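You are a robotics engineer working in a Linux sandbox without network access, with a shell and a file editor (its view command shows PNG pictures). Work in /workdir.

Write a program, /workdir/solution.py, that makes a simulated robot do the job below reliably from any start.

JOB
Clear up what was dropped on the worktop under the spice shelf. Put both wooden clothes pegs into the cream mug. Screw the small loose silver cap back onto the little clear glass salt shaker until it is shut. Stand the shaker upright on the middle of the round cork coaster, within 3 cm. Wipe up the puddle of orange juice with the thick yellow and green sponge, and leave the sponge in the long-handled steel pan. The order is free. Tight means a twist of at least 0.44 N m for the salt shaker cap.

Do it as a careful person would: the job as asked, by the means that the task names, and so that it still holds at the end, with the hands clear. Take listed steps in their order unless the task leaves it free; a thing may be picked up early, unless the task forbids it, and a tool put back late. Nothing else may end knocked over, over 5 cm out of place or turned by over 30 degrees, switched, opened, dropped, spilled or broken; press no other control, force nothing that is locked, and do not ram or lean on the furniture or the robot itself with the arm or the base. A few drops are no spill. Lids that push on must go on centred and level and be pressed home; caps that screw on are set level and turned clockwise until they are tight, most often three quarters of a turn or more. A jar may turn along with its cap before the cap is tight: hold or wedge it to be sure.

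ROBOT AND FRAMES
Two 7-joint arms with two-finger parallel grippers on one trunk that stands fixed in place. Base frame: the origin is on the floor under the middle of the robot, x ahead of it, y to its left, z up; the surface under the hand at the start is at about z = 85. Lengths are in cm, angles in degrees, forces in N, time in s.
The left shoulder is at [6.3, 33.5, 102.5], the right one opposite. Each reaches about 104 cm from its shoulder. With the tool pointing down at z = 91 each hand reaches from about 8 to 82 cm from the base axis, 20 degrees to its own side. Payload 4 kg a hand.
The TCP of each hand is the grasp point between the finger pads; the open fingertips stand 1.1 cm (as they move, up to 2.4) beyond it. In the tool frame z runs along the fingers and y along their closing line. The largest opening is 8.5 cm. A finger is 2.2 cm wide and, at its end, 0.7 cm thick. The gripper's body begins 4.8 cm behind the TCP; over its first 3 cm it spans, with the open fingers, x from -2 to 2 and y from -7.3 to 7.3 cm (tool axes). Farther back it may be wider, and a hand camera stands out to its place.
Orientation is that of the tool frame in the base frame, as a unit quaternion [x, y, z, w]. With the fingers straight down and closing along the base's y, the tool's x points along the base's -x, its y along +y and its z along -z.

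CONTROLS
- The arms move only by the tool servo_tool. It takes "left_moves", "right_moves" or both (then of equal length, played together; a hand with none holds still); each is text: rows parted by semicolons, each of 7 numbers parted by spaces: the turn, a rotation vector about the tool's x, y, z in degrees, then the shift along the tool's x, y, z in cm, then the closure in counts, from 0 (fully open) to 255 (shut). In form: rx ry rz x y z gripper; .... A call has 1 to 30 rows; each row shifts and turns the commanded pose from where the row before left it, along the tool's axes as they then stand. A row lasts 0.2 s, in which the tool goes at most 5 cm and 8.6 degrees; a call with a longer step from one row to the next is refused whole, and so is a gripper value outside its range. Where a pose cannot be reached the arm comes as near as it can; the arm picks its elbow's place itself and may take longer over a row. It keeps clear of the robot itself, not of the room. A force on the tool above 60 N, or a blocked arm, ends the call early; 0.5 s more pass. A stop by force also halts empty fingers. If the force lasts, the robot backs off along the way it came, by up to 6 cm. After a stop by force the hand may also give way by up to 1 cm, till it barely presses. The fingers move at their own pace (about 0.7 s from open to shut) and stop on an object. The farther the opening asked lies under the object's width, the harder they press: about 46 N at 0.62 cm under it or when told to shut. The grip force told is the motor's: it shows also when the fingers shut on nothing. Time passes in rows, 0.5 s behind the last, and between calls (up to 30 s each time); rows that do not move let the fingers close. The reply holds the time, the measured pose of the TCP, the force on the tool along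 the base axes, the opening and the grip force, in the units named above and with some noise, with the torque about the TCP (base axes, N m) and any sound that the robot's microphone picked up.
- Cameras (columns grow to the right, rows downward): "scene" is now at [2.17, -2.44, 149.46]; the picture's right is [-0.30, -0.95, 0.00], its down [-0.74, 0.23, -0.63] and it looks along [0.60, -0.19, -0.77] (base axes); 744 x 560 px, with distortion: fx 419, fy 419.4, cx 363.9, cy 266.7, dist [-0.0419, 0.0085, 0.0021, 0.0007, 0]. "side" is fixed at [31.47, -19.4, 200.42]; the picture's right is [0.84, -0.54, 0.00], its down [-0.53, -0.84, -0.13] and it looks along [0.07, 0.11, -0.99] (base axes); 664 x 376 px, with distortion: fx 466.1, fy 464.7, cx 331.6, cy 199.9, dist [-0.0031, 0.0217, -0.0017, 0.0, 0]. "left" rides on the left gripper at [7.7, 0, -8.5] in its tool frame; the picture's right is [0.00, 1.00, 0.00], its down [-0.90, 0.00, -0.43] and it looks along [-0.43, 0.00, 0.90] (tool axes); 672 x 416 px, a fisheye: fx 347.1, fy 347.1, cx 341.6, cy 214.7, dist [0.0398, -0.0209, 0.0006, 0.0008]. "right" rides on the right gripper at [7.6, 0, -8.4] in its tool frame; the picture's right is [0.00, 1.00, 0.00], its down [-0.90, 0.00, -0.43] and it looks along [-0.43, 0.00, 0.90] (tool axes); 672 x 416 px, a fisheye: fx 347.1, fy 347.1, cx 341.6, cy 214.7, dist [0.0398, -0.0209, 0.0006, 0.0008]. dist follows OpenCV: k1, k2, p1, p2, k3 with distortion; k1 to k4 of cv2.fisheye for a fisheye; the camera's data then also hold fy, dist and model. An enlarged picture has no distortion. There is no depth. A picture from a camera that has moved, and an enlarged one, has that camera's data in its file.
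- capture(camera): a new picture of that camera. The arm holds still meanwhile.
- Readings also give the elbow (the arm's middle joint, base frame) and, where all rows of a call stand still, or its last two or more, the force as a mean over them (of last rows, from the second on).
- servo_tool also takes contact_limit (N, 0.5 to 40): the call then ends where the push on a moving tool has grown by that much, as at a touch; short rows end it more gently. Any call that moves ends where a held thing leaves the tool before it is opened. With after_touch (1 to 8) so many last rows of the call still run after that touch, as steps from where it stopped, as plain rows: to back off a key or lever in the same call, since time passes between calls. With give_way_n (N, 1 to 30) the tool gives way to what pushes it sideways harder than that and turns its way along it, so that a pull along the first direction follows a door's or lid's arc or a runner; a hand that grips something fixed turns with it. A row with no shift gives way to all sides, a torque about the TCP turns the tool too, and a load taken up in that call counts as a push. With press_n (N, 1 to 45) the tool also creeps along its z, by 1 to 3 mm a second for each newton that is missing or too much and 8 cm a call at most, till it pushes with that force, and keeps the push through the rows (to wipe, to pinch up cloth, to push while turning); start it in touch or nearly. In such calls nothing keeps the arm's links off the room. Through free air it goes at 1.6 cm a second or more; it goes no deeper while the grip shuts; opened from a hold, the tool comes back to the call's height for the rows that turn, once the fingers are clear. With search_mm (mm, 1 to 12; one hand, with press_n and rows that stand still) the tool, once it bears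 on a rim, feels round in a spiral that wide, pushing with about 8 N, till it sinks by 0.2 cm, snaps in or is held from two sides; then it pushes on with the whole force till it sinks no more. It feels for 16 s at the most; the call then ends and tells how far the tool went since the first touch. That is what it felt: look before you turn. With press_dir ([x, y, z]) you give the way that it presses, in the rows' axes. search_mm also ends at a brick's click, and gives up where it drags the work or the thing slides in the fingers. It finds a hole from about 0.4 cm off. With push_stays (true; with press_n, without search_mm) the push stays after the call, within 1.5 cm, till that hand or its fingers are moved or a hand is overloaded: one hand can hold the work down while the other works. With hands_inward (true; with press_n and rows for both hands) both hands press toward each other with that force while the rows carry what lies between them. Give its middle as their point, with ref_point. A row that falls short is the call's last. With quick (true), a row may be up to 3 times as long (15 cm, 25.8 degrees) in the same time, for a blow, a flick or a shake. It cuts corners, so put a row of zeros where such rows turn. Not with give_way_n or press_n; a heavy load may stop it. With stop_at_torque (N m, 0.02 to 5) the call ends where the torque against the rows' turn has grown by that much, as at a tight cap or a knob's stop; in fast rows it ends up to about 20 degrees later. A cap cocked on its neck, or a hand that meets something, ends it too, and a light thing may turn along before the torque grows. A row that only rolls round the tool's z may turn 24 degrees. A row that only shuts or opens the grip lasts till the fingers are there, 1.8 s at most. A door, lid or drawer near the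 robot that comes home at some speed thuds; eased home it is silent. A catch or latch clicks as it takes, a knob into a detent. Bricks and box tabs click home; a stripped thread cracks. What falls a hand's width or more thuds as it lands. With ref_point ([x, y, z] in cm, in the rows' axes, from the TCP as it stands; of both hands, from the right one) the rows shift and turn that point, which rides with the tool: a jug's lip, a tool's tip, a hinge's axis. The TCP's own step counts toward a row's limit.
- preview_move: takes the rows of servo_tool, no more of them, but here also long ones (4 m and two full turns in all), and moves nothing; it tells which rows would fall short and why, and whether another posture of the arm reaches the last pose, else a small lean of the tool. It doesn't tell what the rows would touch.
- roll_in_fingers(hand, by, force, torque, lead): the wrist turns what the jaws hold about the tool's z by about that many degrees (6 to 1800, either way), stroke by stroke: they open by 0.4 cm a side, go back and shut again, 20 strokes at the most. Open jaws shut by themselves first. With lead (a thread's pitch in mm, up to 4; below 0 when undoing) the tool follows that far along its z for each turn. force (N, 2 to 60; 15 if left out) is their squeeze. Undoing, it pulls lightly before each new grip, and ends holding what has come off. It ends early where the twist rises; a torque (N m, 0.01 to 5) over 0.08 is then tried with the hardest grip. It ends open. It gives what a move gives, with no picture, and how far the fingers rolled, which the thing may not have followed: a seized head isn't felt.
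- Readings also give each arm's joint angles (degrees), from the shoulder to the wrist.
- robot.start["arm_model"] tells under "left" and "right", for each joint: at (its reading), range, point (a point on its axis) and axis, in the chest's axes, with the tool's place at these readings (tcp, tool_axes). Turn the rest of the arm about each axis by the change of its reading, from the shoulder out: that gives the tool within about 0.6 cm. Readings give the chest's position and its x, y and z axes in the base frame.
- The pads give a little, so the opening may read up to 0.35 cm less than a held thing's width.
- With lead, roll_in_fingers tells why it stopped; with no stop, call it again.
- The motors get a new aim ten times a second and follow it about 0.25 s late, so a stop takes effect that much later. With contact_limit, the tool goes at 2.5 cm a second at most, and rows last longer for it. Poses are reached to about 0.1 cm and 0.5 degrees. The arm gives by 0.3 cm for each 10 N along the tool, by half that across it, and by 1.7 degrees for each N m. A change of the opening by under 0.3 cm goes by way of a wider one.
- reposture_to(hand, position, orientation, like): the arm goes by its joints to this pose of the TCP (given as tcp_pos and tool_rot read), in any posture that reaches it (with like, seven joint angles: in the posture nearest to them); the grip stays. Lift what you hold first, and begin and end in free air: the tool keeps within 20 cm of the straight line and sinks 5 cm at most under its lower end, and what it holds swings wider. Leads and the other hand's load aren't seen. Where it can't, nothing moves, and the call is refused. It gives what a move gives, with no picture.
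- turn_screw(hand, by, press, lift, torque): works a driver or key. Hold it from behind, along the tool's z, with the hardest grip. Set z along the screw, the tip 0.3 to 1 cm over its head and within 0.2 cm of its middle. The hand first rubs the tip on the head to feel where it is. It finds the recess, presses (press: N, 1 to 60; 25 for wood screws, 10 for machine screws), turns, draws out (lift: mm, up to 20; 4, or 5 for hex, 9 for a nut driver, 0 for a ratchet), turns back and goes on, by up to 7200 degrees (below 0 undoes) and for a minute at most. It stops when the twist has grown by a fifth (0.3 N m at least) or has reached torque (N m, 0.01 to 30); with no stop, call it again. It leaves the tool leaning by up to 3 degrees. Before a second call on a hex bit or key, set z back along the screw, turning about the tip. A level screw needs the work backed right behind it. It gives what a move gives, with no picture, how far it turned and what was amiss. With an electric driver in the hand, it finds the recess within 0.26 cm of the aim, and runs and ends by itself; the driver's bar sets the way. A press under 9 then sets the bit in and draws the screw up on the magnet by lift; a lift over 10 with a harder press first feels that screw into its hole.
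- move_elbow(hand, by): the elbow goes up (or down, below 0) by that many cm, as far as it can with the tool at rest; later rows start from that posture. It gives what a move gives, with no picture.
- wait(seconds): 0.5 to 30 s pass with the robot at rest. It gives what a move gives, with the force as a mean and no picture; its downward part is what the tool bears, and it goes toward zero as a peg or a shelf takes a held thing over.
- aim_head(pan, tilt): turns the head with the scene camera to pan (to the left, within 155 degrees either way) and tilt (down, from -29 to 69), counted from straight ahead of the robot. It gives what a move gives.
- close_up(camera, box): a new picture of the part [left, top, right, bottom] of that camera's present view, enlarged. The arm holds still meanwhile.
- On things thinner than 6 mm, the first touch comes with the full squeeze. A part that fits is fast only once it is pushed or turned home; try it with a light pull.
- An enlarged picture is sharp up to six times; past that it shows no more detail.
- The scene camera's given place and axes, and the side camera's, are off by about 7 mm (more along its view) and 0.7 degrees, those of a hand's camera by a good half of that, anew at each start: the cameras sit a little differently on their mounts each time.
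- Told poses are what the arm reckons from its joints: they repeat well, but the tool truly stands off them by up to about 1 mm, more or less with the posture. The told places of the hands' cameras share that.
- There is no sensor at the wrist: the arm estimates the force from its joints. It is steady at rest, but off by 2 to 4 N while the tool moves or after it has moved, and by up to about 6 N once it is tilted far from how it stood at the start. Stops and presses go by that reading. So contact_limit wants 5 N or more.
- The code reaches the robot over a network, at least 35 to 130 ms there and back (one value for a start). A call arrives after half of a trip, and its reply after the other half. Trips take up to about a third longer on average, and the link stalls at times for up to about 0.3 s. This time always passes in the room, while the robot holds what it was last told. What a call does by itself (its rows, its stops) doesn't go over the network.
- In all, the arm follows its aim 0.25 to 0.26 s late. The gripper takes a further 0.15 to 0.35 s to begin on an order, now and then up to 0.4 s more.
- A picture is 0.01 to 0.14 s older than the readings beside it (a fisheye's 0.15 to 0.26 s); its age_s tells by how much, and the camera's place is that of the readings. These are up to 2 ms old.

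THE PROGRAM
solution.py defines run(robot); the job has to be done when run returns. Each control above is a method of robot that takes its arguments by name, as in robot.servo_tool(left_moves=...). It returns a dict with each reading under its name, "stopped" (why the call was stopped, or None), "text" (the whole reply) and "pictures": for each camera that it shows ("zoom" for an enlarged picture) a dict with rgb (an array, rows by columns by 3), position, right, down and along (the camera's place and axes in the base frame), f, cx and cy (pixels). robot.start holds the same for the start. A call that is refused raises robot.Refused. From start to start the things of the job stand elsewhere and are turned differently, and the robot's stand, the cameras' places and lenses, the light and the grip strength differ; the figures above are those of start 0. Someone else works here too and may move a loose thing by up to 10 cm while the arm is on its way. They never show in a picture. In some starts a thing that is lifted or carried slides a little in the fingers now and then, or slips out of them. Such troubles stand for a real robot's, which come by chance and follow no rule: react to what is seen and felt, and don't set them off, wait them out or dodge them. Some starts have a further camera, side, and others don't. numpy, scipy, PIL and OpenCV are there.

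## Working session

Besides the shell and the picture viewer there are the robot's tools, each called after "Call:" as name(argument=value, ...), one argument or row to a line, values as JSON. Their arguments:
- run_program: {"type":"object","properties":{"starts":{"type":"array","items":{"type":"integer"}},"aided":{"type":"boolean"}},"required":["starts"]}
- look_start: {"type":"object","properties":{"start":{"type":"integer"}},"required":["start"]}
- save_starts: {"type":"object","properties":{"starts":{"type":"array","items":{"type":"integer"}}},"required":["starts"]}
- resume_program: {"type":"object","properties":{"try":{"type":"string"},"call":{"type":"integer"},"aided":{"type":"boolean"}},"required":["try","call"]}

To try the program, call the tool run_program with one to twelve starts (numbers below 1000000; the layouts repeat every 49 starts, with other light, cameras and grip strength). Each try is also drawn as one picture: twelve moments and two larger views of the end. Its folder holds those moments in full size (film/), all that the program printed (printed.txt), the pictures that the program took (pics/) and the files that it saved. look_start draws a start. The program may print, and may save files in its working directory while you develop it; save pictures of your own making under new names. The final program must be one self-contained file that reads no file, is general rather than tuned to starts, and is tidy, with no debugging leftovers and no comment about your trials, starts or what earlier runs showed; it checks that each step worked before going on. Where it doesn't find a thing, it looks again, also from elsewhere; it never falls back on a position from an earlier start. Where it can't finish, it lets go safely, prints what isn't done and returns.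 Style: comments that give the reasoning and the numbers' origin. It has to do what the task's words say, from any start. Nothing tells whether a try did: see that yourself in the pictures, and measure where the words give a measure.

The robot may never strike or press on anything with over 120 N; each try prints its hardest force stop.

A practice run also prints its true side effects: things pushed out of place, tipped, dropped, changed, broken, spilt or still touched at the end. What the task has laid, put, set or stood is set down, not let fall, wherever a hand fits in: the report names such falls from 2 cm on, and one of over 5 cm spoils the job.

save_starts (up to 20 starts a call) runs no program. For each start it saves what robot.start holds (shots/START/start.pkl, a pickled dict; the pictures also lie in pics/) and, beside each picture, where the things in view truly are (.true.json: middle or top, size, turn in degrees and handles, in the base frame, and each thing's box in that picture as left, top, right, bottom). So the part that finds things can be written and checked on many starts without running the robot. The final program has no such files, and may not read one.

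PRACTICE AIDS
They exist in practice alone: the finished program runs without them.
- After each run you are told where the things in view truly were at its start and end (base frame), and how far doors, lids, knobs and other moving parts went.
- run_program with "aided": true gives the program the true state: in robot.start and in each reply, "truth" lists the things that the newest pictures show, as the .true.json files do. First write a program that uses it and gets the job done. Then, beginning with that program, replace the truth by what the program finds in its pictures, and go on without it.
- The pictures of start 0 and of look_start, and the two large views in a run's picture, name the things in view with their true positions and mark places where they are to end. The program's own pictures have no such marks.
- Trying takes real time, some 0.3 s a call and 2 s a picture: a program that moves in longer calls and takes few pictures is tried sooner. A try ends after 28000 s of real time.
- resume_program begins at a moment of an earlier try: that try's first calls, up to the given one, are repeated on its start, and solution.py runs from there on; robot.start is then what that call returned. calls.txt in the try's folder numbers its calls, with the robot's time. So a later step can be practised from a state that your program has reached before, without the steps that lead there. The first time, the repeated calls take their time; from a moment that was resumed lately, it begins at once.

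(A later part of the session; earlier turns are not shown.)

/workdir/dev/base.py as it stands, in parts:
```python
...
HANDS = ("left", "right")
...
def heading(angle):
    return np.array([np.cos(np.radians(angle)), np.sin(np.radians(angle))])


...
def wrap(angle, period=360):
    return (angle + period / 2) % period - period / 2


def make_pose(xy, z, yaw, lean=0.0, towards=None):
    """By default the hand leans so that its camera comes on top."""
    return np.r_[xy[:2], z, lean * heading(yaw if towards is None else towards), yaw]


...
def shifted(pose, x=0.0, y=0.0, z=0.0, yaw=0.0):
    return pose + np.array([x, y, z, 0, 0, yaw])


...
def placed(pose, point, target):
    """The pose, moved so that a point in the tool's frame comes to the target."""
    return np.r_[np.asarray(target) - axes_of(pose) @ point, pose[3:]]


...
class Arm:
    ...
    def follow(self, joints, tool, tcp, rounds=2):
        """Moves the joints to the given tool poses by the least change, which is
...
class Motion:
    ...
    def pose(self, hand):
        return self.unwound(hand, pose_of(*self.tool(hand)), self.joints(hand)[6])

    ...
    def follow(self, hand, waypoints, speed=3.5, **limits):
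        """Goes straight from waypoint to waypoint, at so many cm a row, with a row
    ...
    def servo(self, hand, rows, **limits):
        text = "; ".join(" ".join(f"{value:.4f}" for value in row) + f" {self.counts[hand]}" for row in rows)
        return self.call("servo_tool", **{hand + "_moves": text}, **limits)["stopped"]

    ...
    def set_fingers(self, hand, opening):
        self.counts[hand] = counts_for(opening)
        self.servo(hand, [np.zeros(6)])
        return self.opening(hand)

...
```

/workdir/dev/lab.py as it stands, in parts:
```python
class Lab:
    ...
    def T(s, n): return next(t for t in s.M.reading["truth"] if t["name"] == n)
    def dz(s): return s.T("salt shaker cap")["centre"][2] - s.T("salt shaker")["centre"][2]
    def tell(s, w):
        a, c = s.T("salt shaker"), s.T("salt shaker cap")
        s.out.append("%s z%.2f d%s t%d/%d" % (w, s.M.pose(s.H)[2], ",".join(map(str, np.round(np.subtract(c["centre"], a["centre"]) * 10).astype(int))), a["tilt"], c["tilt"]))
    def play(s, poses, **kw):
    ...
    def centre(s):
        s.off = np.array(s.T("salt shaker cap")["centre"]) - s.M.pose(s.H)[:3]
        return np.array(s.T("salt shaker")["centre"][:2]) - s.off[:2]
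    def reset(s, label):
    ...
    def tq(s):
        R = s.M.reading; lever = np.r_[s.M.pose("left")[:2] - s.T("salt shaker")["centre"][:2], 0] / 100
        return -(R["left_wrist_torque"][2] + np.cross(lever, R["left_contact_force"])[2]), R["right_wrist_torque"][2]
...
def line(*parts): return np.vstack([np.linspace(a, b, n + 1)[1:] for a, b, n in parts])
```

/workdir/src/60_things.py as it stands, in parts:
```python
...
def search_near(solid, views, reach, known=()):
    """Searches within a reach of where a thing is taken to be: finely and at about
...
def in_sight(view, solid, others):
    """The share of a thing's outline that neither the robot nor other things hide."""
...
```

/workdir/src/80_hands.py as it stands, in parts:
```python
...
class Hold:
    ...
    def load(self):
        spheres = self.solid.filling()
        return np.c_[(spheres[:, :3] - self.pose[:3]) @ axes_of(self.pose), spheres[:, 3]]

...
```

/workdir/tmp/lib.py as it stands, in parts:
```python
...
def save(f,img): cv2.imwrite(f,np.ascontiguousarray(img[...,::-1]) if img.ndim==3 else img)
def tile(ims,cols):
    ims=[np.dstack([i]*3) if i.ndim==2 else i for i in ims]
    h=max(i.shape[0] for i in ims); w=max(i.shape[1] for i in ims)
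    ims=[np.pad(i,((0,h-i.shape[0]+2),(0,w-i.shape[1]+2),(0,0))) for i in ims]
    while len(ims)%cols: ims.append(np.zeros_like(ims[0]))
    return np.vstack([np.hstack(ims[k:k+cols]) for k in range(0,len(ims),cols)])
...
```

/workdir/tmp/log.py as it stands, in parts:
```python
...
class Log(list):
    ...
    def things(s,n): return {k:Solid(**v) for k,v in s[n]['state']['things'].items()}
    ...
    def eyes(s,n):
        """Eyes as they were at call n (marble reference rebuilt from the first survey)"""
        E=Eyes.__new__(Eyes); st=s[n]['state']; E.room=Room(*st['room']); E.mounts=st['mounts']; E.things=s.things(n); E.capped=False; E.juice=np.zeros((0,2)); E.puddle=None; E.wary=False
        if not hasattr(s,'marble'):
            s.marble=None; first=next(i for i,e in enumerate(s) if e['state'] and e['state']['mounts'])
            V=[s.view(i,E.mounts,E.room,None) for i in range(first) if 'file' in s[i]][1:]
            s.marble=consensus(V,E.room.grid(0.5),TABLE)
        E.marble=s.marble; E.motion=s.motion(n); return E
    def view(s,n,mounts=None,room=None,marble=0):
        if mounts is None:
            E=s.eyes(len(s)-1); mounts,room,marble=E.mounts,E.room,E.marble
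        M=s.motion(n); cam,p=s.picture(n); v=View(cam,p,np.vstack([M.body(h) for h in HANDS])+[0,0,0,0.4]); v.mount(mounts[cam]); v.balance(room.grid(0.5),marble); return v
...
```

```bash
cd /workdir; cat > dev/e7.py <<'E'


def run(robot):
    L = Lab(robot); M, H = L.M, L.H
    def rel(): return wrap(L.T("salt shaker cap")["yaw"] - L.T("salt shaker")["yaw"])
    def seat(e):
        xy = L.centre() + e
        M.follow(H, make_pose(xy + [0.6, 0], 95.7, -90), 0.5)
        L.play(np.tile(M.pose(H), (12, 1)), press_n=5); rim = M.pose(H)[2]; L.out.append("rim %.2f" % rim)
        for k in range(6):
            u = np.array([1.0, 0]) * (-1) ** k; side = np.array([0, (0, 0, 0.2, -0.2, -0.2, 0.2)[k]])
            def at(d, z, t, y=0): return placed(np.r_[0, 0, 0, -t * u, -90.0 + y], [0, 0, 2.55], np.r_[xy + side + d * u, rim - 2.55 + z])
            M.follow(H, [shifted(M.pose(H), z=0.8), at(0.55, 0.8, 10), at(0.55, 0.1, 10)], 0.4)
            L.play(line((at(0.55, 0.1, 10), at(-0.45, 0.1, 10), 10), (at(-0.45, 0.1, 10), at(-0.45, 0.1, 0, -8), 12),
                        (at(-0.45, 0.1, 0, -8), at(-0.3, 0.1, 0, 8), 4), (at(-0.3, 0.1, 0, 8), at(-0.15, 0.1, 0, -8), 4)), press_n=4.5)
            L.out.append("hook %.2f/%d" % (rim - M.pose(H)[2], round(L.dz() * 10)))
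            if rim - M.pose(H)[2] > 0.17:
                for f in (12, 18, 24):
                    M.servo(H, np.zeros((8, 6)), press_n=f); L.out.append("p%d %.2f/%d" % (f, rim - M.pose(H)[2], round(L.dz() * 10)))
                    if rim - M.pose(H)[2] > 0.55: L.tell("end"); return True
    for a in range(10, 360, 30):
        seat(0.25 * heading(a)); L.reset("%d" % a)
    seat(np.zeros(2))
    p = M.pose(H); p[3:5] = 0
    for stroke in range(5):
        M.set_fingers(H, 5); M.set_fingers("left", 5.2); M.set_fingers("left", 0)
        M.follow(H, np.r_[p[:2], 94.6, 0, 0, -45], 1); M.set_fingers(H, 0); print("idle", np.round(L.tq(), 2), rel())
        for part in range(3):
            st = M.servo(H, [[0, 0, 5, 0, 0, 0]] * 6, stop_at_torque=0.55)
            print(stroke, M.pose(H), rel(), L.T("salt shaker")["yaw"], L.T("salt shaker cap")["foot_top_z"], np.round(L.tq(), 2), st)
    for lim in (0.3, 0.45, 0.6, 0.75, 0.9):
        M.set_fingers(H, 5); M.set_fingers(H, 0)
        st = M.servo(H, [[0, 0, -1, 0, 0, 0]] * 10, stop_at_torque=lim); print("undo", lim, M.pose(H), rel(), np.round(L.tq(), 2), st)
E
cat dev/base.py dev/lab.py dev/e7.py > solution.py
```

```text
(no output)
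```

Call:
resume_program(
  try="014_start0",
  call=153,
  aided=true,
)

```text
start 0: the program ran to its end; ended at 1093 s after 353 calls; force stops 0; side effects: salt shaker is still touched; salt shaker cap is still touched; picture: runs/027_start0/film.png
truly, at the start (base frame, cm): clothes peg middle [26.7, 8.4, 85.5], turned 103.0 degrees; mug middle [62.2, 18.9, 89.7], turned 23.0 degrees; clothes peg middle [51.1, 7.4, 85.5], turned 57.0 degrees; salt shaker middle [32.4, -10.4, 88.9], turned 42.0 degrees; coaster top [37.1, -45.6, 85.6], turned -62.0 degrees; sponge middle [34.9, -21.1, 86.6]; milk pan middle [60.8, -30.9, 89.9], turned -73.0 degrees; salt shaker cap middle [39.0, 6.3, 85.7], turned -90.0 degrees; scouring pad middle [37.0, 19.3, 85.5], turned -2.0 degrees; clothes peg leg middle [25.9, 9.0, 85.5], turned to -0.0 degrees (shut 0.0, open 11.0); clothes peg leg middle [50.9, 8.3, 85.5], turned to -0.0 degrees (shut 0.0, open 11.0); coaster middle [37.1, -45.6, 85.3], turned -62.0 degrees; spice jar middle [69.7, -25.0, 137.2], turned -50.0 degrees; spice jar middle [68.7, -16.0, 137.2], turned -90.0 degrees; tea tin middle [71.7, -39.0, 139.6], turned -82.0 degrees; lid middle [77.5, -17.7, 105.1], turned -90.0 degrees
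truly, at the end (base frame, cm): clothes peg middle [60.6, 18.8, 88.1], turned -174.0 degrees; mug middle [62.2, 18.9, 89.7], turned 23.0 degrees; clothes peg middle [61.7, 17.0, 89.2], turned 124.0 degrees; salt shaker middle [34.9, -6.7, 88.9], turned 153.0 degrees; coaster top [37.1, -45.6, 85.6], turned -62.0 degrees; sponge middle [58.7, -23.8, 87.1]; milk pan middle [60.8, -30.9, 89.9], turned -73.0 degrees; salt shaker cap middle [34.8, -6.7, 92.6], turned -23.0 degrees; sink unit cupboard drawer middle [47.4, -19.2, 72.8], slid to 0.0 (shut 0.0, open 47.5); scouring pad middle [37.0, 19.3, 85.5], turned -2.0 degrees; clothes peg leg middle [61.1, 16.8, 88.6], turned to -0.0 degrees (shut 0.0, open 11.0); clothes peg leg middle [60.1, 18.1, 87.7], turned to -0.0 degrees (shut 0.0, open 11.0); coaster middle [37.1, -45.6, 85.3], turned -62.0 degrees; long life milk carton middle [77.5, -17.7, 95.1], turned -90.0 degrees
truly, parts that move: clothes peg leg turns from 0 (shut) to 11 (open) degrees: -0 at the start, -0 to -0 on the way, -0 at the end; clothes peg leg turns from 0 (shut) to 11 (open) degrees: -0 at the start, -0 to -0 on the way, -0 at the end; sink unit cupboard drawer slides from 0 (shut) to 475 (open) mm: 0 at the start, 0 to 0 on the way, 0 at the end; clothes peg leg turns from 0 (shut) to 11 (open) degrees: -0 at the start, -0 to -0 on the way, -0 at the end; clothes peg leg turns from 0 (shut) to 11 (open) degrees: -0 at the start, -0 to -0 on the way, -0 at the end
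94.61 d-1,1,39 t0/0
190 rim 95.36 | hook 0.32/42 | p12 0.42/41 | p18 0.68/39 | end z94.68 d0,0,39 t0/0
220 rim 95.23 | hook 0.21/43 | p12 0.26/42 | p18 0.40/42 | p24 0.78/39 | end z94.45 d-1,-1,39 t2/2
250 rim 95.47 | hook 0.40/42 | p12 0.45/42 | p18 0.75/39 | end z94.72 d0,-1,39 t1/1
280 rim 95.43 | hook 0.34/42 | p12 0.40/41 | p18 0.51/41 | p24 0.85/39 | end z94.58 d0,-1,39 t1/1
310 rim 95.36 | hook 0.37/43 | p12 0.41/42 | p18 0.50/41 | p24 0.83/39 | end z94.53 d0,0,39 t1/1
340 rim 95.37 | hook 0.33/43 | p12 0.40/42 | p18 0.48/41 | p24 0.87/39 | end z94.50 d0,0,39 t1/1
idle [-0.1 -0.6] 33.0
0 [ 34.44  -7.4   94.09   0.02  -0.16 -74.89] 6.0 152.0 [92.1, 93.4] [0.55 0.09] None
0 [  34.2    -7.35   94.03   -0.27   -0.21 -104.79] -24.0 152.0 [92.1, 93.4] [0.51 0.02] None
0 [  34.07   -7.15   94.02   -0.34   -0.39 -134.82] -53.0 152.0 [92.0, 93.4] [0.52 0.22] None
idle [ 0.04 -0.49] -51.0
1 [ 34.6   -7.27  94.15  -0.26  -0.52 -74.89] -79.0 148.0 [92.0, 93.4] [0.64 0.1 ] None
1 [  34.41   -7.21   94.1    -0.59   -0.74 -104.95] -108.0 148.0 [92.0, 93.3] [0.62 0.06] None
1 [  34.28   -7.03   94.07   -0.91   -0.5  -134.82] -138.0 148.0 [91.9, 93.3] [0.5  0.03] None
idle [ 0.06 -0.47] -121.0
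2 [ 34.69  -7.19  94.53   0.12  -0.96 -75.3 ] -149.0 153.0 [91.9, 93.3] [0.45 0.12] None
2 [  34.47   -7.1    94.47   -0.02   -0.73 -105.21] -179.0 153.0 [91.9, 93.3] [0.4 0. ] None
2 [  34.34   -6.91   94.42   -0.23   -0.34 -135.23] 152.0 153.0 [91.9, 93.2] [ 0.51 -0.08] None
idle [-0.04 -0.41] -142.0
3 [ 34.88  -6.97  94.68   0.59  -0.74 -75.37] -170.0 149.0 [91.9, 93.2] [0.44 0.1 ] None
3 [  34.66   -6.92   94.62    0.51   -0.48 -105.21] 161.0 149.0 [91.9, 93.2] [0.33 0.09] None
3 [  34.57   -6.71   94.57    0.24   -0.27 -134.97] 133.0 148.0 [91.8, 93.2] [0.56 0.21] None
idle [-0.15 -0.43] -135.0
4 [ 34.86  -6.79  94.53   0.27  -0.21 -75.05] -163.0 153.0 [91.9, 93.3] [ 0.36 -0.06] None
4 [  34.68   -6.75   94.48   -0.09   -0.07 -105.11] 166.0 153.0 [91.9, 93.2] [0.43 0.12] None
4 [  34.51   -6.56   94.44    0.17    0.19 -135.08] 137.0 153.0 [91.8, 93.2] [ 0.46 -0.1 ] None
undo 0.3 [  34.72   -6.51   94.46    0.51    0.01 -125.59] 146.0 [ 0.42 -0.01] None
undo 0.45 [  34.8    -6.38   94.49    0.51    0.05 -115.58] 155.0 [ 0.51 -0.03] None
undo 0.6 [  34.77   -6.24   94.51    0.55    0.42 -105.53] 165.0 [0.39 0.11] None
undo 0.75 [ 34.76  -6.16  94.53   0.43   0.55 -95.59] 174.0 [ 0.36 -0.06] None
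undo 0.9 [ 34.72  -6.01  94.55   0.19   1.39 -85.87] -176.0 [ 0.28 -0.29] None
```

```bash
cd /workdir; ls runs | tail -2; cat runs/$(ls runs | tail -1)/printed.txt
```

```text
026_start0
027_start0
10 rim 95.24 | hook -0.01/46 | hook 0.30/42 | p12 0.34/42 | p18 0.43/41 | p24 0.74/39 | end z94.50 d0,1,39 t1/1
40 rim 95.32 | hook 0.41/42 | p12 0.47/41 | p18 0.73/39 | end z94.59 d0,0,39 t0/0
70 rim 95.32 | hook -0.01/45 | hook 0.31/41 | p12 0.38/41 | p18 0.68/39 | end z94.64 d1,1,39 t2/2
100 rim 95.36 | hook 0.15/44 | hook 0.21/44 | p12 0.25/43 | p18 0.36/42 | p24 0.53/41 | hook 0.53/41 | p12 0.75/38 | end z94.61 d0,1,38 t2/2
130 rim 95.32 | hook 0.43/41 | p12 0.49/41 | p18 0.70/39 | end z94.62 d0,0,39 t0/0
160 rim 95.29 | hook 0.44/41 | p12 0.68/39 | end z94.61 d-1,1,39 t0/0
190 rim 95.36 | hook 0.32/42 | p12 0.42/41 | p18 0.68/39 | end z94.68 d0,0,39 t0/0
220 rim 95.23 | hook 0.21/43 | p12 0.26/42 | p18 0.40/42 | p24 0.78/39 | end z94.45 d-1,-1,39 t2/2
250 rim 95.47 | hook 0.40/42 | p12 0.45/42 | p18 0.75/39 | end z94.72 d0,-1,39 t1/1
280 rim 95.43 | hook 0.34/42 | p12 0.40/41 | p18 0.51/41 | p24 0.85/39 | end z94.58 d0,-1,39 t1/1
310 rim 95.36 | hook 0.37/43 | p12 0.41/42 | p18 0.50/41 | p24 0.83/39 | end z94.53 d0,0,39 t1/1
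340 rim 95.37 | hook 0.33/43 | p12 0.40/42 | p18 0.48/41 | p24 0.87/39 | end z94.50 d0,0,39 t1/1
idle [-0.1 -0.6] 33.0
0 [ 34.44  -7.4   94.09   0.02  -0.16 -74.89] 6.0 152.0 [92.1, 93.4] [0.55 0.09] None
0 [  34.2    -7.35   94.03   -0.27   -0.21 -104.79] -24.0 152.0 [92.1, 93.4] [0.51 0.02] None
0 [  34.07   -7.15   94.02   -0.34   -0.39 -134.82] -53.0 152.0 [92.0, 93.4] [0.52 0.22] None
idle [ 0.04 -0.49] -51.0
1 [ 34.6   -7.27  94.15  -0.26  -0.52 -74.89] -79.0 148.0 [92.0, 93.4] [0.64 0.1 ] None
1 [  34.41   -7.21   94.1    -0.59   -0.74 -104.95] -108.0 148.0 [92.0, 93.3] [0.62 0.06] None
1 [  34.28   -7.03   94.07   -0.91   -0.5  -134.82] -138.0 148.0 [91.9, 93.3] [0.5  0.03] None
idle [ 0.06 -0.47] -121.0
2 [ 34.69  -7.19  94.53   0.12  -0.96 -75.3 ] -149.0 153.0 [91.9, 93.3] [0.45 0.12] None
2 [  34.47   -7.1    94.47   -0.02   -0.73 -105.21] -179.0 153.0 [91.9, 93.3] [0.4 0. ] None
2 [  34.34   -6.91   94.42   -0.23   -0.34 -135.23] 152.0 153.0 [91.9, 93.2] [ 0.51 -0.08] None
idle [-0.04 -0.41] -142.0
3 [ 34.88  -6.97  94.68   0.59  -0.74 -75.37] -170.0 149.0 [91.9, 93.2] [0.44 0.1 ] None
3 [  34.66   -6.92   94.62    0.51   -0.48 -105.21] 161.0 149.0 [91.9, 93.2] [0.33 0.09] None
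3 [  34.57   -6.71   94.57    0.24   -0.27 -134.97] 133.0 148.0 [91.8, 93.2] [0.56 0.21] None
idle [-0.15 -0.43] -135.0
4 [ 34.86  -6.79  94.53   0.27  -0.21 -75.05] -163.0 153.0 [91.9, 93.3] [ 0.36 -0.06] None
4 [  34.68   -6.75   94.48   -0.09   -0.07 -105.11] 166.0 153.0 [91.9, 93.2] [0.43 0.12] None
4 [  34.51   -6.56   94.44    0.17    0.19 -135.08] 137.0 153.0 [91.8, 93.2] [ 0.46 -0.1 ] None
undo 0.3 [  34.72   -6.51   94.46    0.51    0.01 -125.59] 146.0 [ 0.42 -0.01] None
undo 0.45 [  34.8    -6.38   94.49    0.51    0.05 -115.58] 155.0 [ 0.51 -0.03] None
undo 0.6 [  34.77   -6.24   94.51    0.55    0.42 -105.53] 165.0 [0.39 0.11] None
undo 0.75 [ 34.76  -6.16  94.53   0.43   0.55 -95.59] 174.0 [ 0.36 -0.06] None
undo 0.9 [ 34.72  -6.01  94.55   0.19   1.39 -85.87] -176.0 [ 0.28 -0.29] None
```

```bash
cd /workdir; python3 - <<'E'
s=open('dev/e7.py').read()
s=s.replace('''    for a in range(10, 360, 30):
        seat(0.25 * heading(a)); L.reset("%d" % a)
    seat(np.zeros(2))
''','''    seat(np.zeros(2)); print(L.out, L.T("salt shaker"), M.pose(H))
''').replace('M.set_fingers(H, 5); M.set_fingers("left", 5.2); M.set_fingers("left", 0)','M.set_fingers(H, 6)').replace("0, 0, -45], 1)","0, 0, -80], 1)").replace("[[0, 0, 5, 0, 0, 0]] * 6","[[0, 0, 4, 0, 0, 0]] * 6").replace("range(5):\n        M.set","range(6):\n        M.set")
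open('dev/e7.py','w').write(s)
E
cat dev/base.py dev/lab.py dev/e7.py > solution.py
```

```text
(no output)
```

Call:
resume_program(
  try="014_start0",
  call=153,
  aided=true,
)

```text
start 0: the program ran to its end; ended at 416 s after 58 calls; force stops 0; side effects: salt shaker is still touched; salt shaker cap is still touched; picture: runs/028_start0/film.png
truly, at the start (base frame, cm): clothes peg middle [26.7, 8.4, 85.5], turned 103.0 degrees; mug middle [62.2, 18.9, 89.7], turned 23.0 degrees; clothes peg middle [51.1, 7.4, 85.5], turned 57.0 degrees; salt shaker middle [32.4, -10.4, 88.9], turned 42.0 degrees; coaster top [37.1, -45.6, 85.6], turned -62.0 degrees; sponge middle [34.9, -21.1, 86.6]; milk pan middle [60.8, -30.9, 89.9], turned -73.0 degrees; salt shaker cap middle [39.0, 6.3, 85.7], turned -90.0 degrees; scouring pad middle [37.0, 19.3, 85.5], turned -2.0 degrees; clothes peg leg middle [25.9, 9.0, 85.5], turned to -0.0 degrees (shut 0.0, open 11.0); clothes peg leg middle [50.9, 8.3, 85.5], turned to -0.0 degrees (shut 0.0, open 11.0); coaster middle [37.1, -45.6, 85.3], turned -62.0 degrees; spice jar middle [69.7, -25.0, 137.2], turned -50.0 degrees; spice jar middle [68.7, -16.0, 137.2], turned -90.0 degrees; tea tin middle [71.7, -39.0, 139.6], turned -82.0 degrees; lid middle [77.5, -17.7, 105.1], turned -90.0 degrees
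truly, at the end (base frame, cm): clothes peg middle [60.6, 18.8, 88.1], turned -174.0 degrees; mug middle [62.2, 18.9, 89.7], turned 23.0 degrees; clothes peg middle [61.7, 17.0, 89.2], turned 124.0 degrees; salt shaker middle [32.4, -9.7, 88.9], turned 24.0 degrees; coaster top [37.1, -45.6, 85.6], turned -62.0 degrees; sponge middle [58.7, -23.8, 87.1]; milk pan middle [60.8, -30.9, 89.9], turned -73.0 degrees; salt shaker cap middle [32.3, -9.8, 92.5], turned -48.0 degrees; sink unit cupboard drawer middle [47.4, -19.2, 72.8], slid to 0.0 (shut 0.0, open 47.5); scouring pad middle [37.0, 19.3, 85.5], turned -2.0 degrees; coaster middle [37.1, -45.6, 85.3], turned -62.0 degrees; clothes peg leg middle [61.1, 16.8, 88.6], turned to -0.0 degrees (shut 0.0, open 11.0); clothes peg leg middle [60.1, 18.1, 87.7], turned to -0.0 degrees (shut 0.0, open 11.0)
truly, parts that move: clothes peg leg turns from 0 (shut) to 11 (open) degrees: -0 at the start, -0 to -0 on the way, -0 at the end; clothes peg leg turns from 0 (shut) to 11 (open) degrees: -0 at the start, -0 to -0 on the way, -0 at the end; sink unit cupboard drawer slides from 0 (shut) to 475 (open) mm: 0 at the start, 0 to 0 on the way, 0 at the end; clothes peg leg turns from 0 (shut) to 11 (open) degrees: -0 at the start, -0 to -0 on the way, -0 at the end; clothes peg leg turns from 0 (shut) to 11 (open) degrees: -0 at the start, -0 to -0 on the way, -0 at the end
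.2] [0.43 0.12] None
idle [0.54 0.02] -28.0
3 [  32.34  -10.59   94.66    0.21   -0.27 -103.9 ] -52.0 42.0 [91.8, 93.2] [0.41 0.01] None
3 [  32.3   -10.55   94.65   -0.1    -0.05 -126.92] -68.0 42.0 [91.8, 93.2] [ 0.46 -0.06] stopped in row 6 (right hand): the torque grew by the amount asked; the commanded pose is now the measured one
3 [  32.28  -10.52   94.64   -0.15    0.06 -132.61] -70.0 40.0 [91.8, 93.2] [ 0.21 -0.21] stopped in row 3 (right hand): the torque grew by the amount asked; the commanded pose is now the measured one
idle [ 0.3  -0.01] -70.0
4 [ 32.34 -10.47  94.67   0.4   -0.09 -93.73] -70.0 34.0 [91.8, 93.2] [-0.   -0.45] stopped in row 5 (right hand): the torque grew by the amount asked; the commanded pose is now the measured one
4 [  32.28  -10.42   94.69    0.48   -0.08 -108.96] -70.0 21.0 [91.8, 93.2] [ 0.28 -0.22] stopped in row 5 (right hand): the torque grew by the amount asked; the commanded pose is now the measured one
4 [  32.21  -10.36   94.7     0.44   -0.26 -114.34] -71.0 19.0 [91.8, 93.2] [ 0.2  -0.09] stopped in row 3 (right hand): the torque grew by the amount asked; the commanded pose is now the measured one
idle [0.32 0.  ] -72.0
5 [ 32.27 -10.53  94.63   0.16  -0.16 -91.21] -72.0 18.0 [91.8, 93.2] [0.3  0.04] stopped in row 4 (right hand): the torque grew by the amount asked; the commanded pose is now the measured one
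5 [ 32.25 -10.51  94.63   0.31  -0.33 -93.81] -72.0 17.0 [91.8, 93.2] [ 0.01 -0.32] stopped in row 3 (right hand): the torque grew by the amount asked; the commanded pose is now the measured one
5 [  32.18  -10.44   94.62    0.26   -0.38 -112.17] -72.0 18.0 [91.8, 93.2] [-0.13 -0.37] stopped in row 6 (right hand): the torque grew by the amount asked; the commanded pose is now the measured one
undo 0.3 [  32.16  -10.45   94.64    0.42   -0.41 -110.68] -72.0 [ 0.19 -0.07] stopped in row 3 (right hand): the torque grew by the amount asked; the commanded pose is now the measured one
undo 0.45 [  32.19  -10.47   94.65    0.36   -0.31 -109.38] -72.0 [0.51 0.1 ] stopped in row 4 (right hand): the torque grew by the amount asked; the commanded pose is now the measured one
undo 0.6 [  32.21  -10.55   94.67    0.63   -0.23 -102.34] -72.0 [ 0.48 -0.11] stopped in row 10 (right hand): the torque grew by the amount asked; the commanded pose is now the measured one
undo 0.75 [ 32.3  -10.63  94.68   0.89  -0.11 -93.4 ] -72.0 [-0.37 -0.44] None
undo 0.9 [ 32.39 -10.63  94.71   0.82  -0.12 -83.59] -72.0 [-0.06 -0.31] None
```

```bash
cd /workdir; head -16 runs/028_start0/printed.txt | cut -c1-220; python3 - <<'E'
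import sys; sys.path.insert(0,'/workdir/tmp')
from log import *
for r in ('013_start0','013_start3','014_start3'):
    L=Log(r); print(r, sorted({round(e['R'][h+'_gripper_force']) for e in L for h in HANDS}))
E
head -3 runs/012_start10/printed.txt; python3 - <<'E'
import pickle,glob
for f in sorted(glob.glob('/workdir/runs/01[12]*/data.pkl'))[:1]:
    D=pickle.load(open(f,'rb')); print(D[0].keys())
E
```

```text
['rim 95.25', 'hook 0.34/42', 'p12 0.42/41', 'p18 0.71/39', 'end z94.54 d0,1,39 t0/0'] {'name': 'salt shaker', 'centre': [32.4, -10.4, 88.9], 'size': [4.2, 4.2, 7.8], 'yaw': 42.0, 'tilt': 0, 'foot_top_z': [85.0, 92.8]} [
idle [ 0.42 -0.17] -171.0
0 [  32.29  -10.5    93.96   -0.18   -0.14 -103.49] 165.0 42.0 [92.1, 93.5] [ 0.49 -0.16] None
0 [  32.29  -10.48   93.96   -0.31   -0.15 -127.69] 141.0 42.0 [92.1, 93.4] [0.28 0.03] None
0 [  32.25  -10.46   93.96   -0.42   -0.22 -151.76] 117.0 42.0 [92.1, 93.4] [0.46 0.04] None
idle [ 0.27 -0.09] 117.0
1 [  32.4   -10.43   94.55   -0.16    0.02 -103.81] 93.0 42.0 [92.0, 93.4] [ 0.31 -0.16] None
1 [  32.36  -10.43   94.52   -0.1     0.21 -127.9 ] 69.0 42.0 [92.0, 93.3] [0.35 0.03] None
1 [  32.36  -10.41   94.52   -0.03    0.11 -152.12] 44.0 42.0 [92.0, 93.3] [0.38 0.15] None
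idle [ 0.49 -0.05] 44.0
2 [  32.36  -10.57   94.67   -0.16    0.02 -103.49] 21.0 42.0 [91.9, 93.3] [ 0.59 -0.07] None
2 [  32.32  -10.55   94.66   -0.15    0.05 -128.05] -4.0 42.0 [91.9, 93.2] [0.36 0.  ] None
2 [  32.24  -10.56   94.64    0.08    0.14 -151.51] -27.0 42.0 [91.9, 93.2] [0.43 0.12] None
idle [0.54 0.02] -28.0
3 [  32.34  -10.59   94.66    0.21   -0.27 -103.9 ] -52.0 42.0 [91.8, 93.2] [0.41 0.01] None
3 [  32.3   -10.55   94.65   -0.1    -0.05 -126.92] -68.0 42.0 [91.8, 93.2] [ 0.46 -0.06] stopped in row 6 (right hand): the torque grew by the amount asked; the commanded pose is now the measured one
Room(back=85.25, side=-60.25)
cannot hover clothes peg [ 69.8 -23.3  85.5]
done 80.5 109.79748606681824
dict_keys(['tag', 'cam', 'pic', 'spheres', 'truth', 'reading'])Traceback (most recent call last):
  File "<stdin>", line 4, in <module>
  File "/workdir/tmp/log.py", line 5, in __init__
    f=open(s.dir+'/log.pkl','rb')
FileNotFoundError: [Errno 2] No such file or directory: '/workdir/runs/013_start0/log.pkl'
```

```bash
cd /workdir; sed -n 158,170p runs/028_start0/calls.txt | cut -c1-400; python3 - <<'E'
import sys; sys.path.insert(0,'/workdir/tmp')
from log import *
for r in ('014_start0','014_start3'):
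    L=Log(r); print(r, sorted({round(e['R'][h+'_gripper_force']) for e in L for h in HANDS}))
L=Log('014_start3')
for n in range(len(L)):
    if 'press_n' in L[n]['args'] and n<400:
        for k in (n,n+1): print(L.line(k)[:200])
        print(L[n]['reply']['text'][:600]); break
E
```

```text
158 320.7 s servo_tool
159 322.9 s servo_tool
160 325.0 s servo_tool
161 326.6 s servo_tool
162 327.9 s servo_tool
163 329.3 s servo_tool
164 331.1 s servo_tool
165 332.8 s servo_tool
166 334.6 s servo_tool
167 335.7 s servo_tool
168 338.6 s servo_tool
169 339.8 s servo_tool
170 341.6 s servo_tool
014_start0 [0, 4, 5, 6, 7, 8, 45, 46, 47]
014_start3 [0, 4, 5, 6, 7, 8, 31, 39, 40]
178 277s sv carry<wipe<wipe_up r [ 64.3   4.5  88.5  13.8  -4.9 -18.3] o4.12 F[-4. -1.  8.]
179 282s sv carry<wipe<wipe_up r [ 64.4   4.6  88.5  14.4  -4.7 -18.2] o4.12 F[-4. -2.  8.]
t: 277.4
left_tcp_pos: [43.01, 42.99, 112.0]
left_tool_rot: [0.996, 0.086, -0.001, -0.001]
left_contact_force: [-0.5, 0.3, 0.9]
left_wrist_torque: [0.12, -0.2, -0.26]
left_opening: 8.52
left_gripper_force: 0.1
left_joint angles: [4.8, 9.6, 24.6, 83.1, -3.8, 88.3, 9.7]
left_elbow: [13.3, 32.99, 143.89]
right_tcp_pos: [64.33, 4.5, 88.49]
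right_tool_rot: [0.979, -0.158, 0.125, 0.023]
right_contact_force: [-3.6, -1.3, 7.9]
right_wrist_torque: [-0.01, 0.25, 0.02]
right_opening: 4.12
right_gripper_force: 7.9
right_joint angles: [38.5, 55.1, 1.2, 49.9, 12.1, 67.5, -60.1]
right_elbow: [33.29, -11.91, 
```

```bash
cd /workdir; cat runs/014_start3/printed.txt; cat runs/013_start3/printed.txt; cat tmp/diag.py
```

```text
[64] 74 s: put the peg 1 into the mug.
[74] Trouble: the peg 1 is not in the right hand.
[141] 180 s: put the peg 2 into the mug.
[164] 236 s: wipe up the juice and leave the sponge in the pan.
[189] Trouble: the pan is not where it was.
[257] 364 s: screw the cap onto the shaker.
[271] The shaker has moved by 6 cm.
[278] The shaker has moved by 27 cm.
[278] Trouble: the right hand finds no way to the shaker any more.
[368] Trouble: the right hand was stopped: the arm fell short.
81 s: put the peg 1 into the mug.
The mug has moved by 8 cm.
Trouble: the mug is not where it was.
Trouble: the right hand was stopped: stopped in row 6 (right hand): the arm was blocked (upper arm on something outside); the commanded pose is now the measured one.
Trouble: the right hand was stopped: stopped in row 6 (right hand): the arm was blocked (upper arm on something outside); the commanded pose is now the measured one.
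316 s: put the peg 2 into the mug.
364 s: wipe up the juice and leave the sponge in the pan.
Trouble: the pan is not where it was.
510 s: screw the cap onto the shaker.
The shaker has moved by 6 cm.
The shaker has moved by 28 cm.
Trouble: the right hand finds no way to the shaker any more.
Trouble: the right hand was stopped: the arm fell short.
Trouble: the left hand was stopped: the arm fell short.
Trouble: the right hand was stopped: the arm fell short.
Not done: put the peg 1 into the mug; wipe up the juice and leave the sponge in the pan; screw the cap onto the shaker.
from mock import *
def why(M,hand,centres,radii,leg):
    full=M.solids; S=full(); best=(9,'')
    for s in S:
        M.solids=lambda:[s]; g=M.clearance(hand,centres,radii,replace(leg,ignoring=leg.ignoring+('arm',))).min()
        if g<best[0]: best=(g,s.name)
    M.solids=lambda:[]; g=M.clearance(hand,centres,radii,leg).min()
    if g<best[0]: best=(g,'arm')
    M.solids=full; return best
def explain(M,hand,legs,which=None):
    """each option's legs played from the ideal posture at the first pose"""
    A=M.arms[hand]; turns=M.unwound(hand,legs[0].poses)-legs[0].poses
    for i in which if which is not None else range(len(turns)):
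        P=[l.poses[i]+turns[i] for l in legs]; out='%3d yaw %4.0f lean %s z %.1f:'%(i,P[1][5],P[1][3:5].round(),P[1][2]); q=A.elbow_up(P[0])
        for k,(l,p) in enumerate(zip(legs,P)):
            q=A.follow(q[None],axes_of(p)[None],p[None,:3],6)[0]; c,r=A.spheres(q[None],M.shape(l)); g,n=why(M,hand,c,r,l); m=max(l.margin,1.0 if k==0 else 0)
            e=np.linalg.norm(A.forward(q[None])[3][0]-p[:3])
            if g<m or A.slack(q)<4 or e>0.3: out+=' leg%d %s %.1f slack %.0f err %.1f q %s'%(k,n,g,A.slack(q),e,q.round()); break
        else: out+=' OK'
        print(out)
def spy(M):
    calls=[]; P=M.plan
    def plan(hand,legs,costs=0.0,after=None):
        r=P(hand,legs,costs,after); calls.append((hand,legs,r)); return r
    M.plan=plan; return calls
```

```bash
cd /workdir/tmp; export OMP_NUM_THREADS=1; python3 log.py 014_start3 64 75 | cut -c1-190; python3 log.py 014_start3 183 192 | cut -c1-190; python3 - <<'E'
from log import *
L=Log('014_start3')
f=[e['file'] for e in L[186:190] if 'file' in e]+[e['file'] for e in L[65:74] if 'file' in e][:2]
print(f)
save('a.png',tile([cv2.resize(np.clip(cv2.imread(x)[...,::-1]*1.6,0,255).astype(np.uint8),None,fx=0.9,fy=0.9) for x in f],2))
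E=L.eyes(188); print(E.things['pan'])
for n in (187,188):
    v=L.view(n); print(v.camera, in_sight(v,E.things['pan'],[t for t in E.things.values() if t.name!='pan']), search_near(E.things['pan'],[v],1.2))
E
```

```text
64 89s sv set_fingers<pick<put_peg_away r [ 41.1 -36.  113.    0.2   0.1  -0.3] o3.20 F[-1.  1.  1.]
65 93s sv carry<approach<pick r [ 33.2   5.7  95.   10.4 -11.  -45.6] o3.20 F[0. 1. 1.]
66 93s capture check<approach<pick 077_scene.png
67 93s capture check<approach<pick 078_right.png
68 93s close_up zoom<seek<track 079_zoom.png
69 96s sv carry<approach<pick r [ 33.4   5.8  95.   10.3 -11.  -46.1] o3.20 F[-1. -0.  0.]
70 99s sv feel_to<pick<put_peg_away r [ 34.5   4.7  87.8  10.4 -10.5 -46.2] o3.20 F[-0. -1. -1.]
71 101s sv set_fingers<pick<put_peg_away r [ 34.5   4.7  87.9  10.8 -10.6 -46.2] o0.96 F[-1. -0.  2.]
72 102s sv carry<pick<put_peg_away r [ 34.5   4.7  89.3  10.4 -10.4 -46.2] o0.96 F[-1. -1. -1.]
73 107s sv carry<approach<drop r [  56.    20.2  107.8   11.2   43.1 -105. ] o0.00 F[ 0.  0. -1.] STOP stopped in row 22 (right hand): the held thing left the tool; the commanded pose is now
74 109s sv set_fingers<clear_hands<_run_code r [  56.    20.2  107.8   11.3   43.  -105.1] o1.80 F[ 0. -0. -0.]
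183 290s capture look_for_juice<wipe<wipe_up 208_scene.png
184 290s capture look_for_juice<wipe<wipe_up 209_right.png
185 290s close_up zoom<look_for_juice<wipe 210_zoom.png
186 295s sv carry<approach<drop r [ 61.1 -29.8  97.8  14.    2.8  11.6] o4.04 F[-2. -1.  0.]
187 295s capture check<approach<drop 212_scene.png
188 295s capture check<approach<drop 213_right.png
189 301s sv carry<approach<drop r [ 34.6  -9.5  90.4  14.   -4.6 -17.9] o4.04 F[-1. -1. -0.]
190 301s capture check<approach<drop 215_scene.png
191 301s capture check<approach<drop 216_right.png
['/workdir/runs/014_start3/pics/212_scene.png', '/workdir/runs/014_start3/pics/213_right.png', '/workdir/runs/014_start3/pics/077_scene.png', '/workdir/runs/014_start3/pics/078_right.png']
Solid(name='pan', xy=array([ 61.41, -29.83]), top=92.2, half=(0.0, 0.0), radius=7.3, yaw=6.0, wall=0.7, bottom=85.0)
scene 0.75 (0.19080281257629395, Solid(name='pan', xy=array([ 61.53, -29.24]), top=92.2, half=(0.0, 0.0), radius=7.3, yaw=0.0, wall=0.7, bottom=85.0))
right 0.5833333333333334 (-1.0, None)
```

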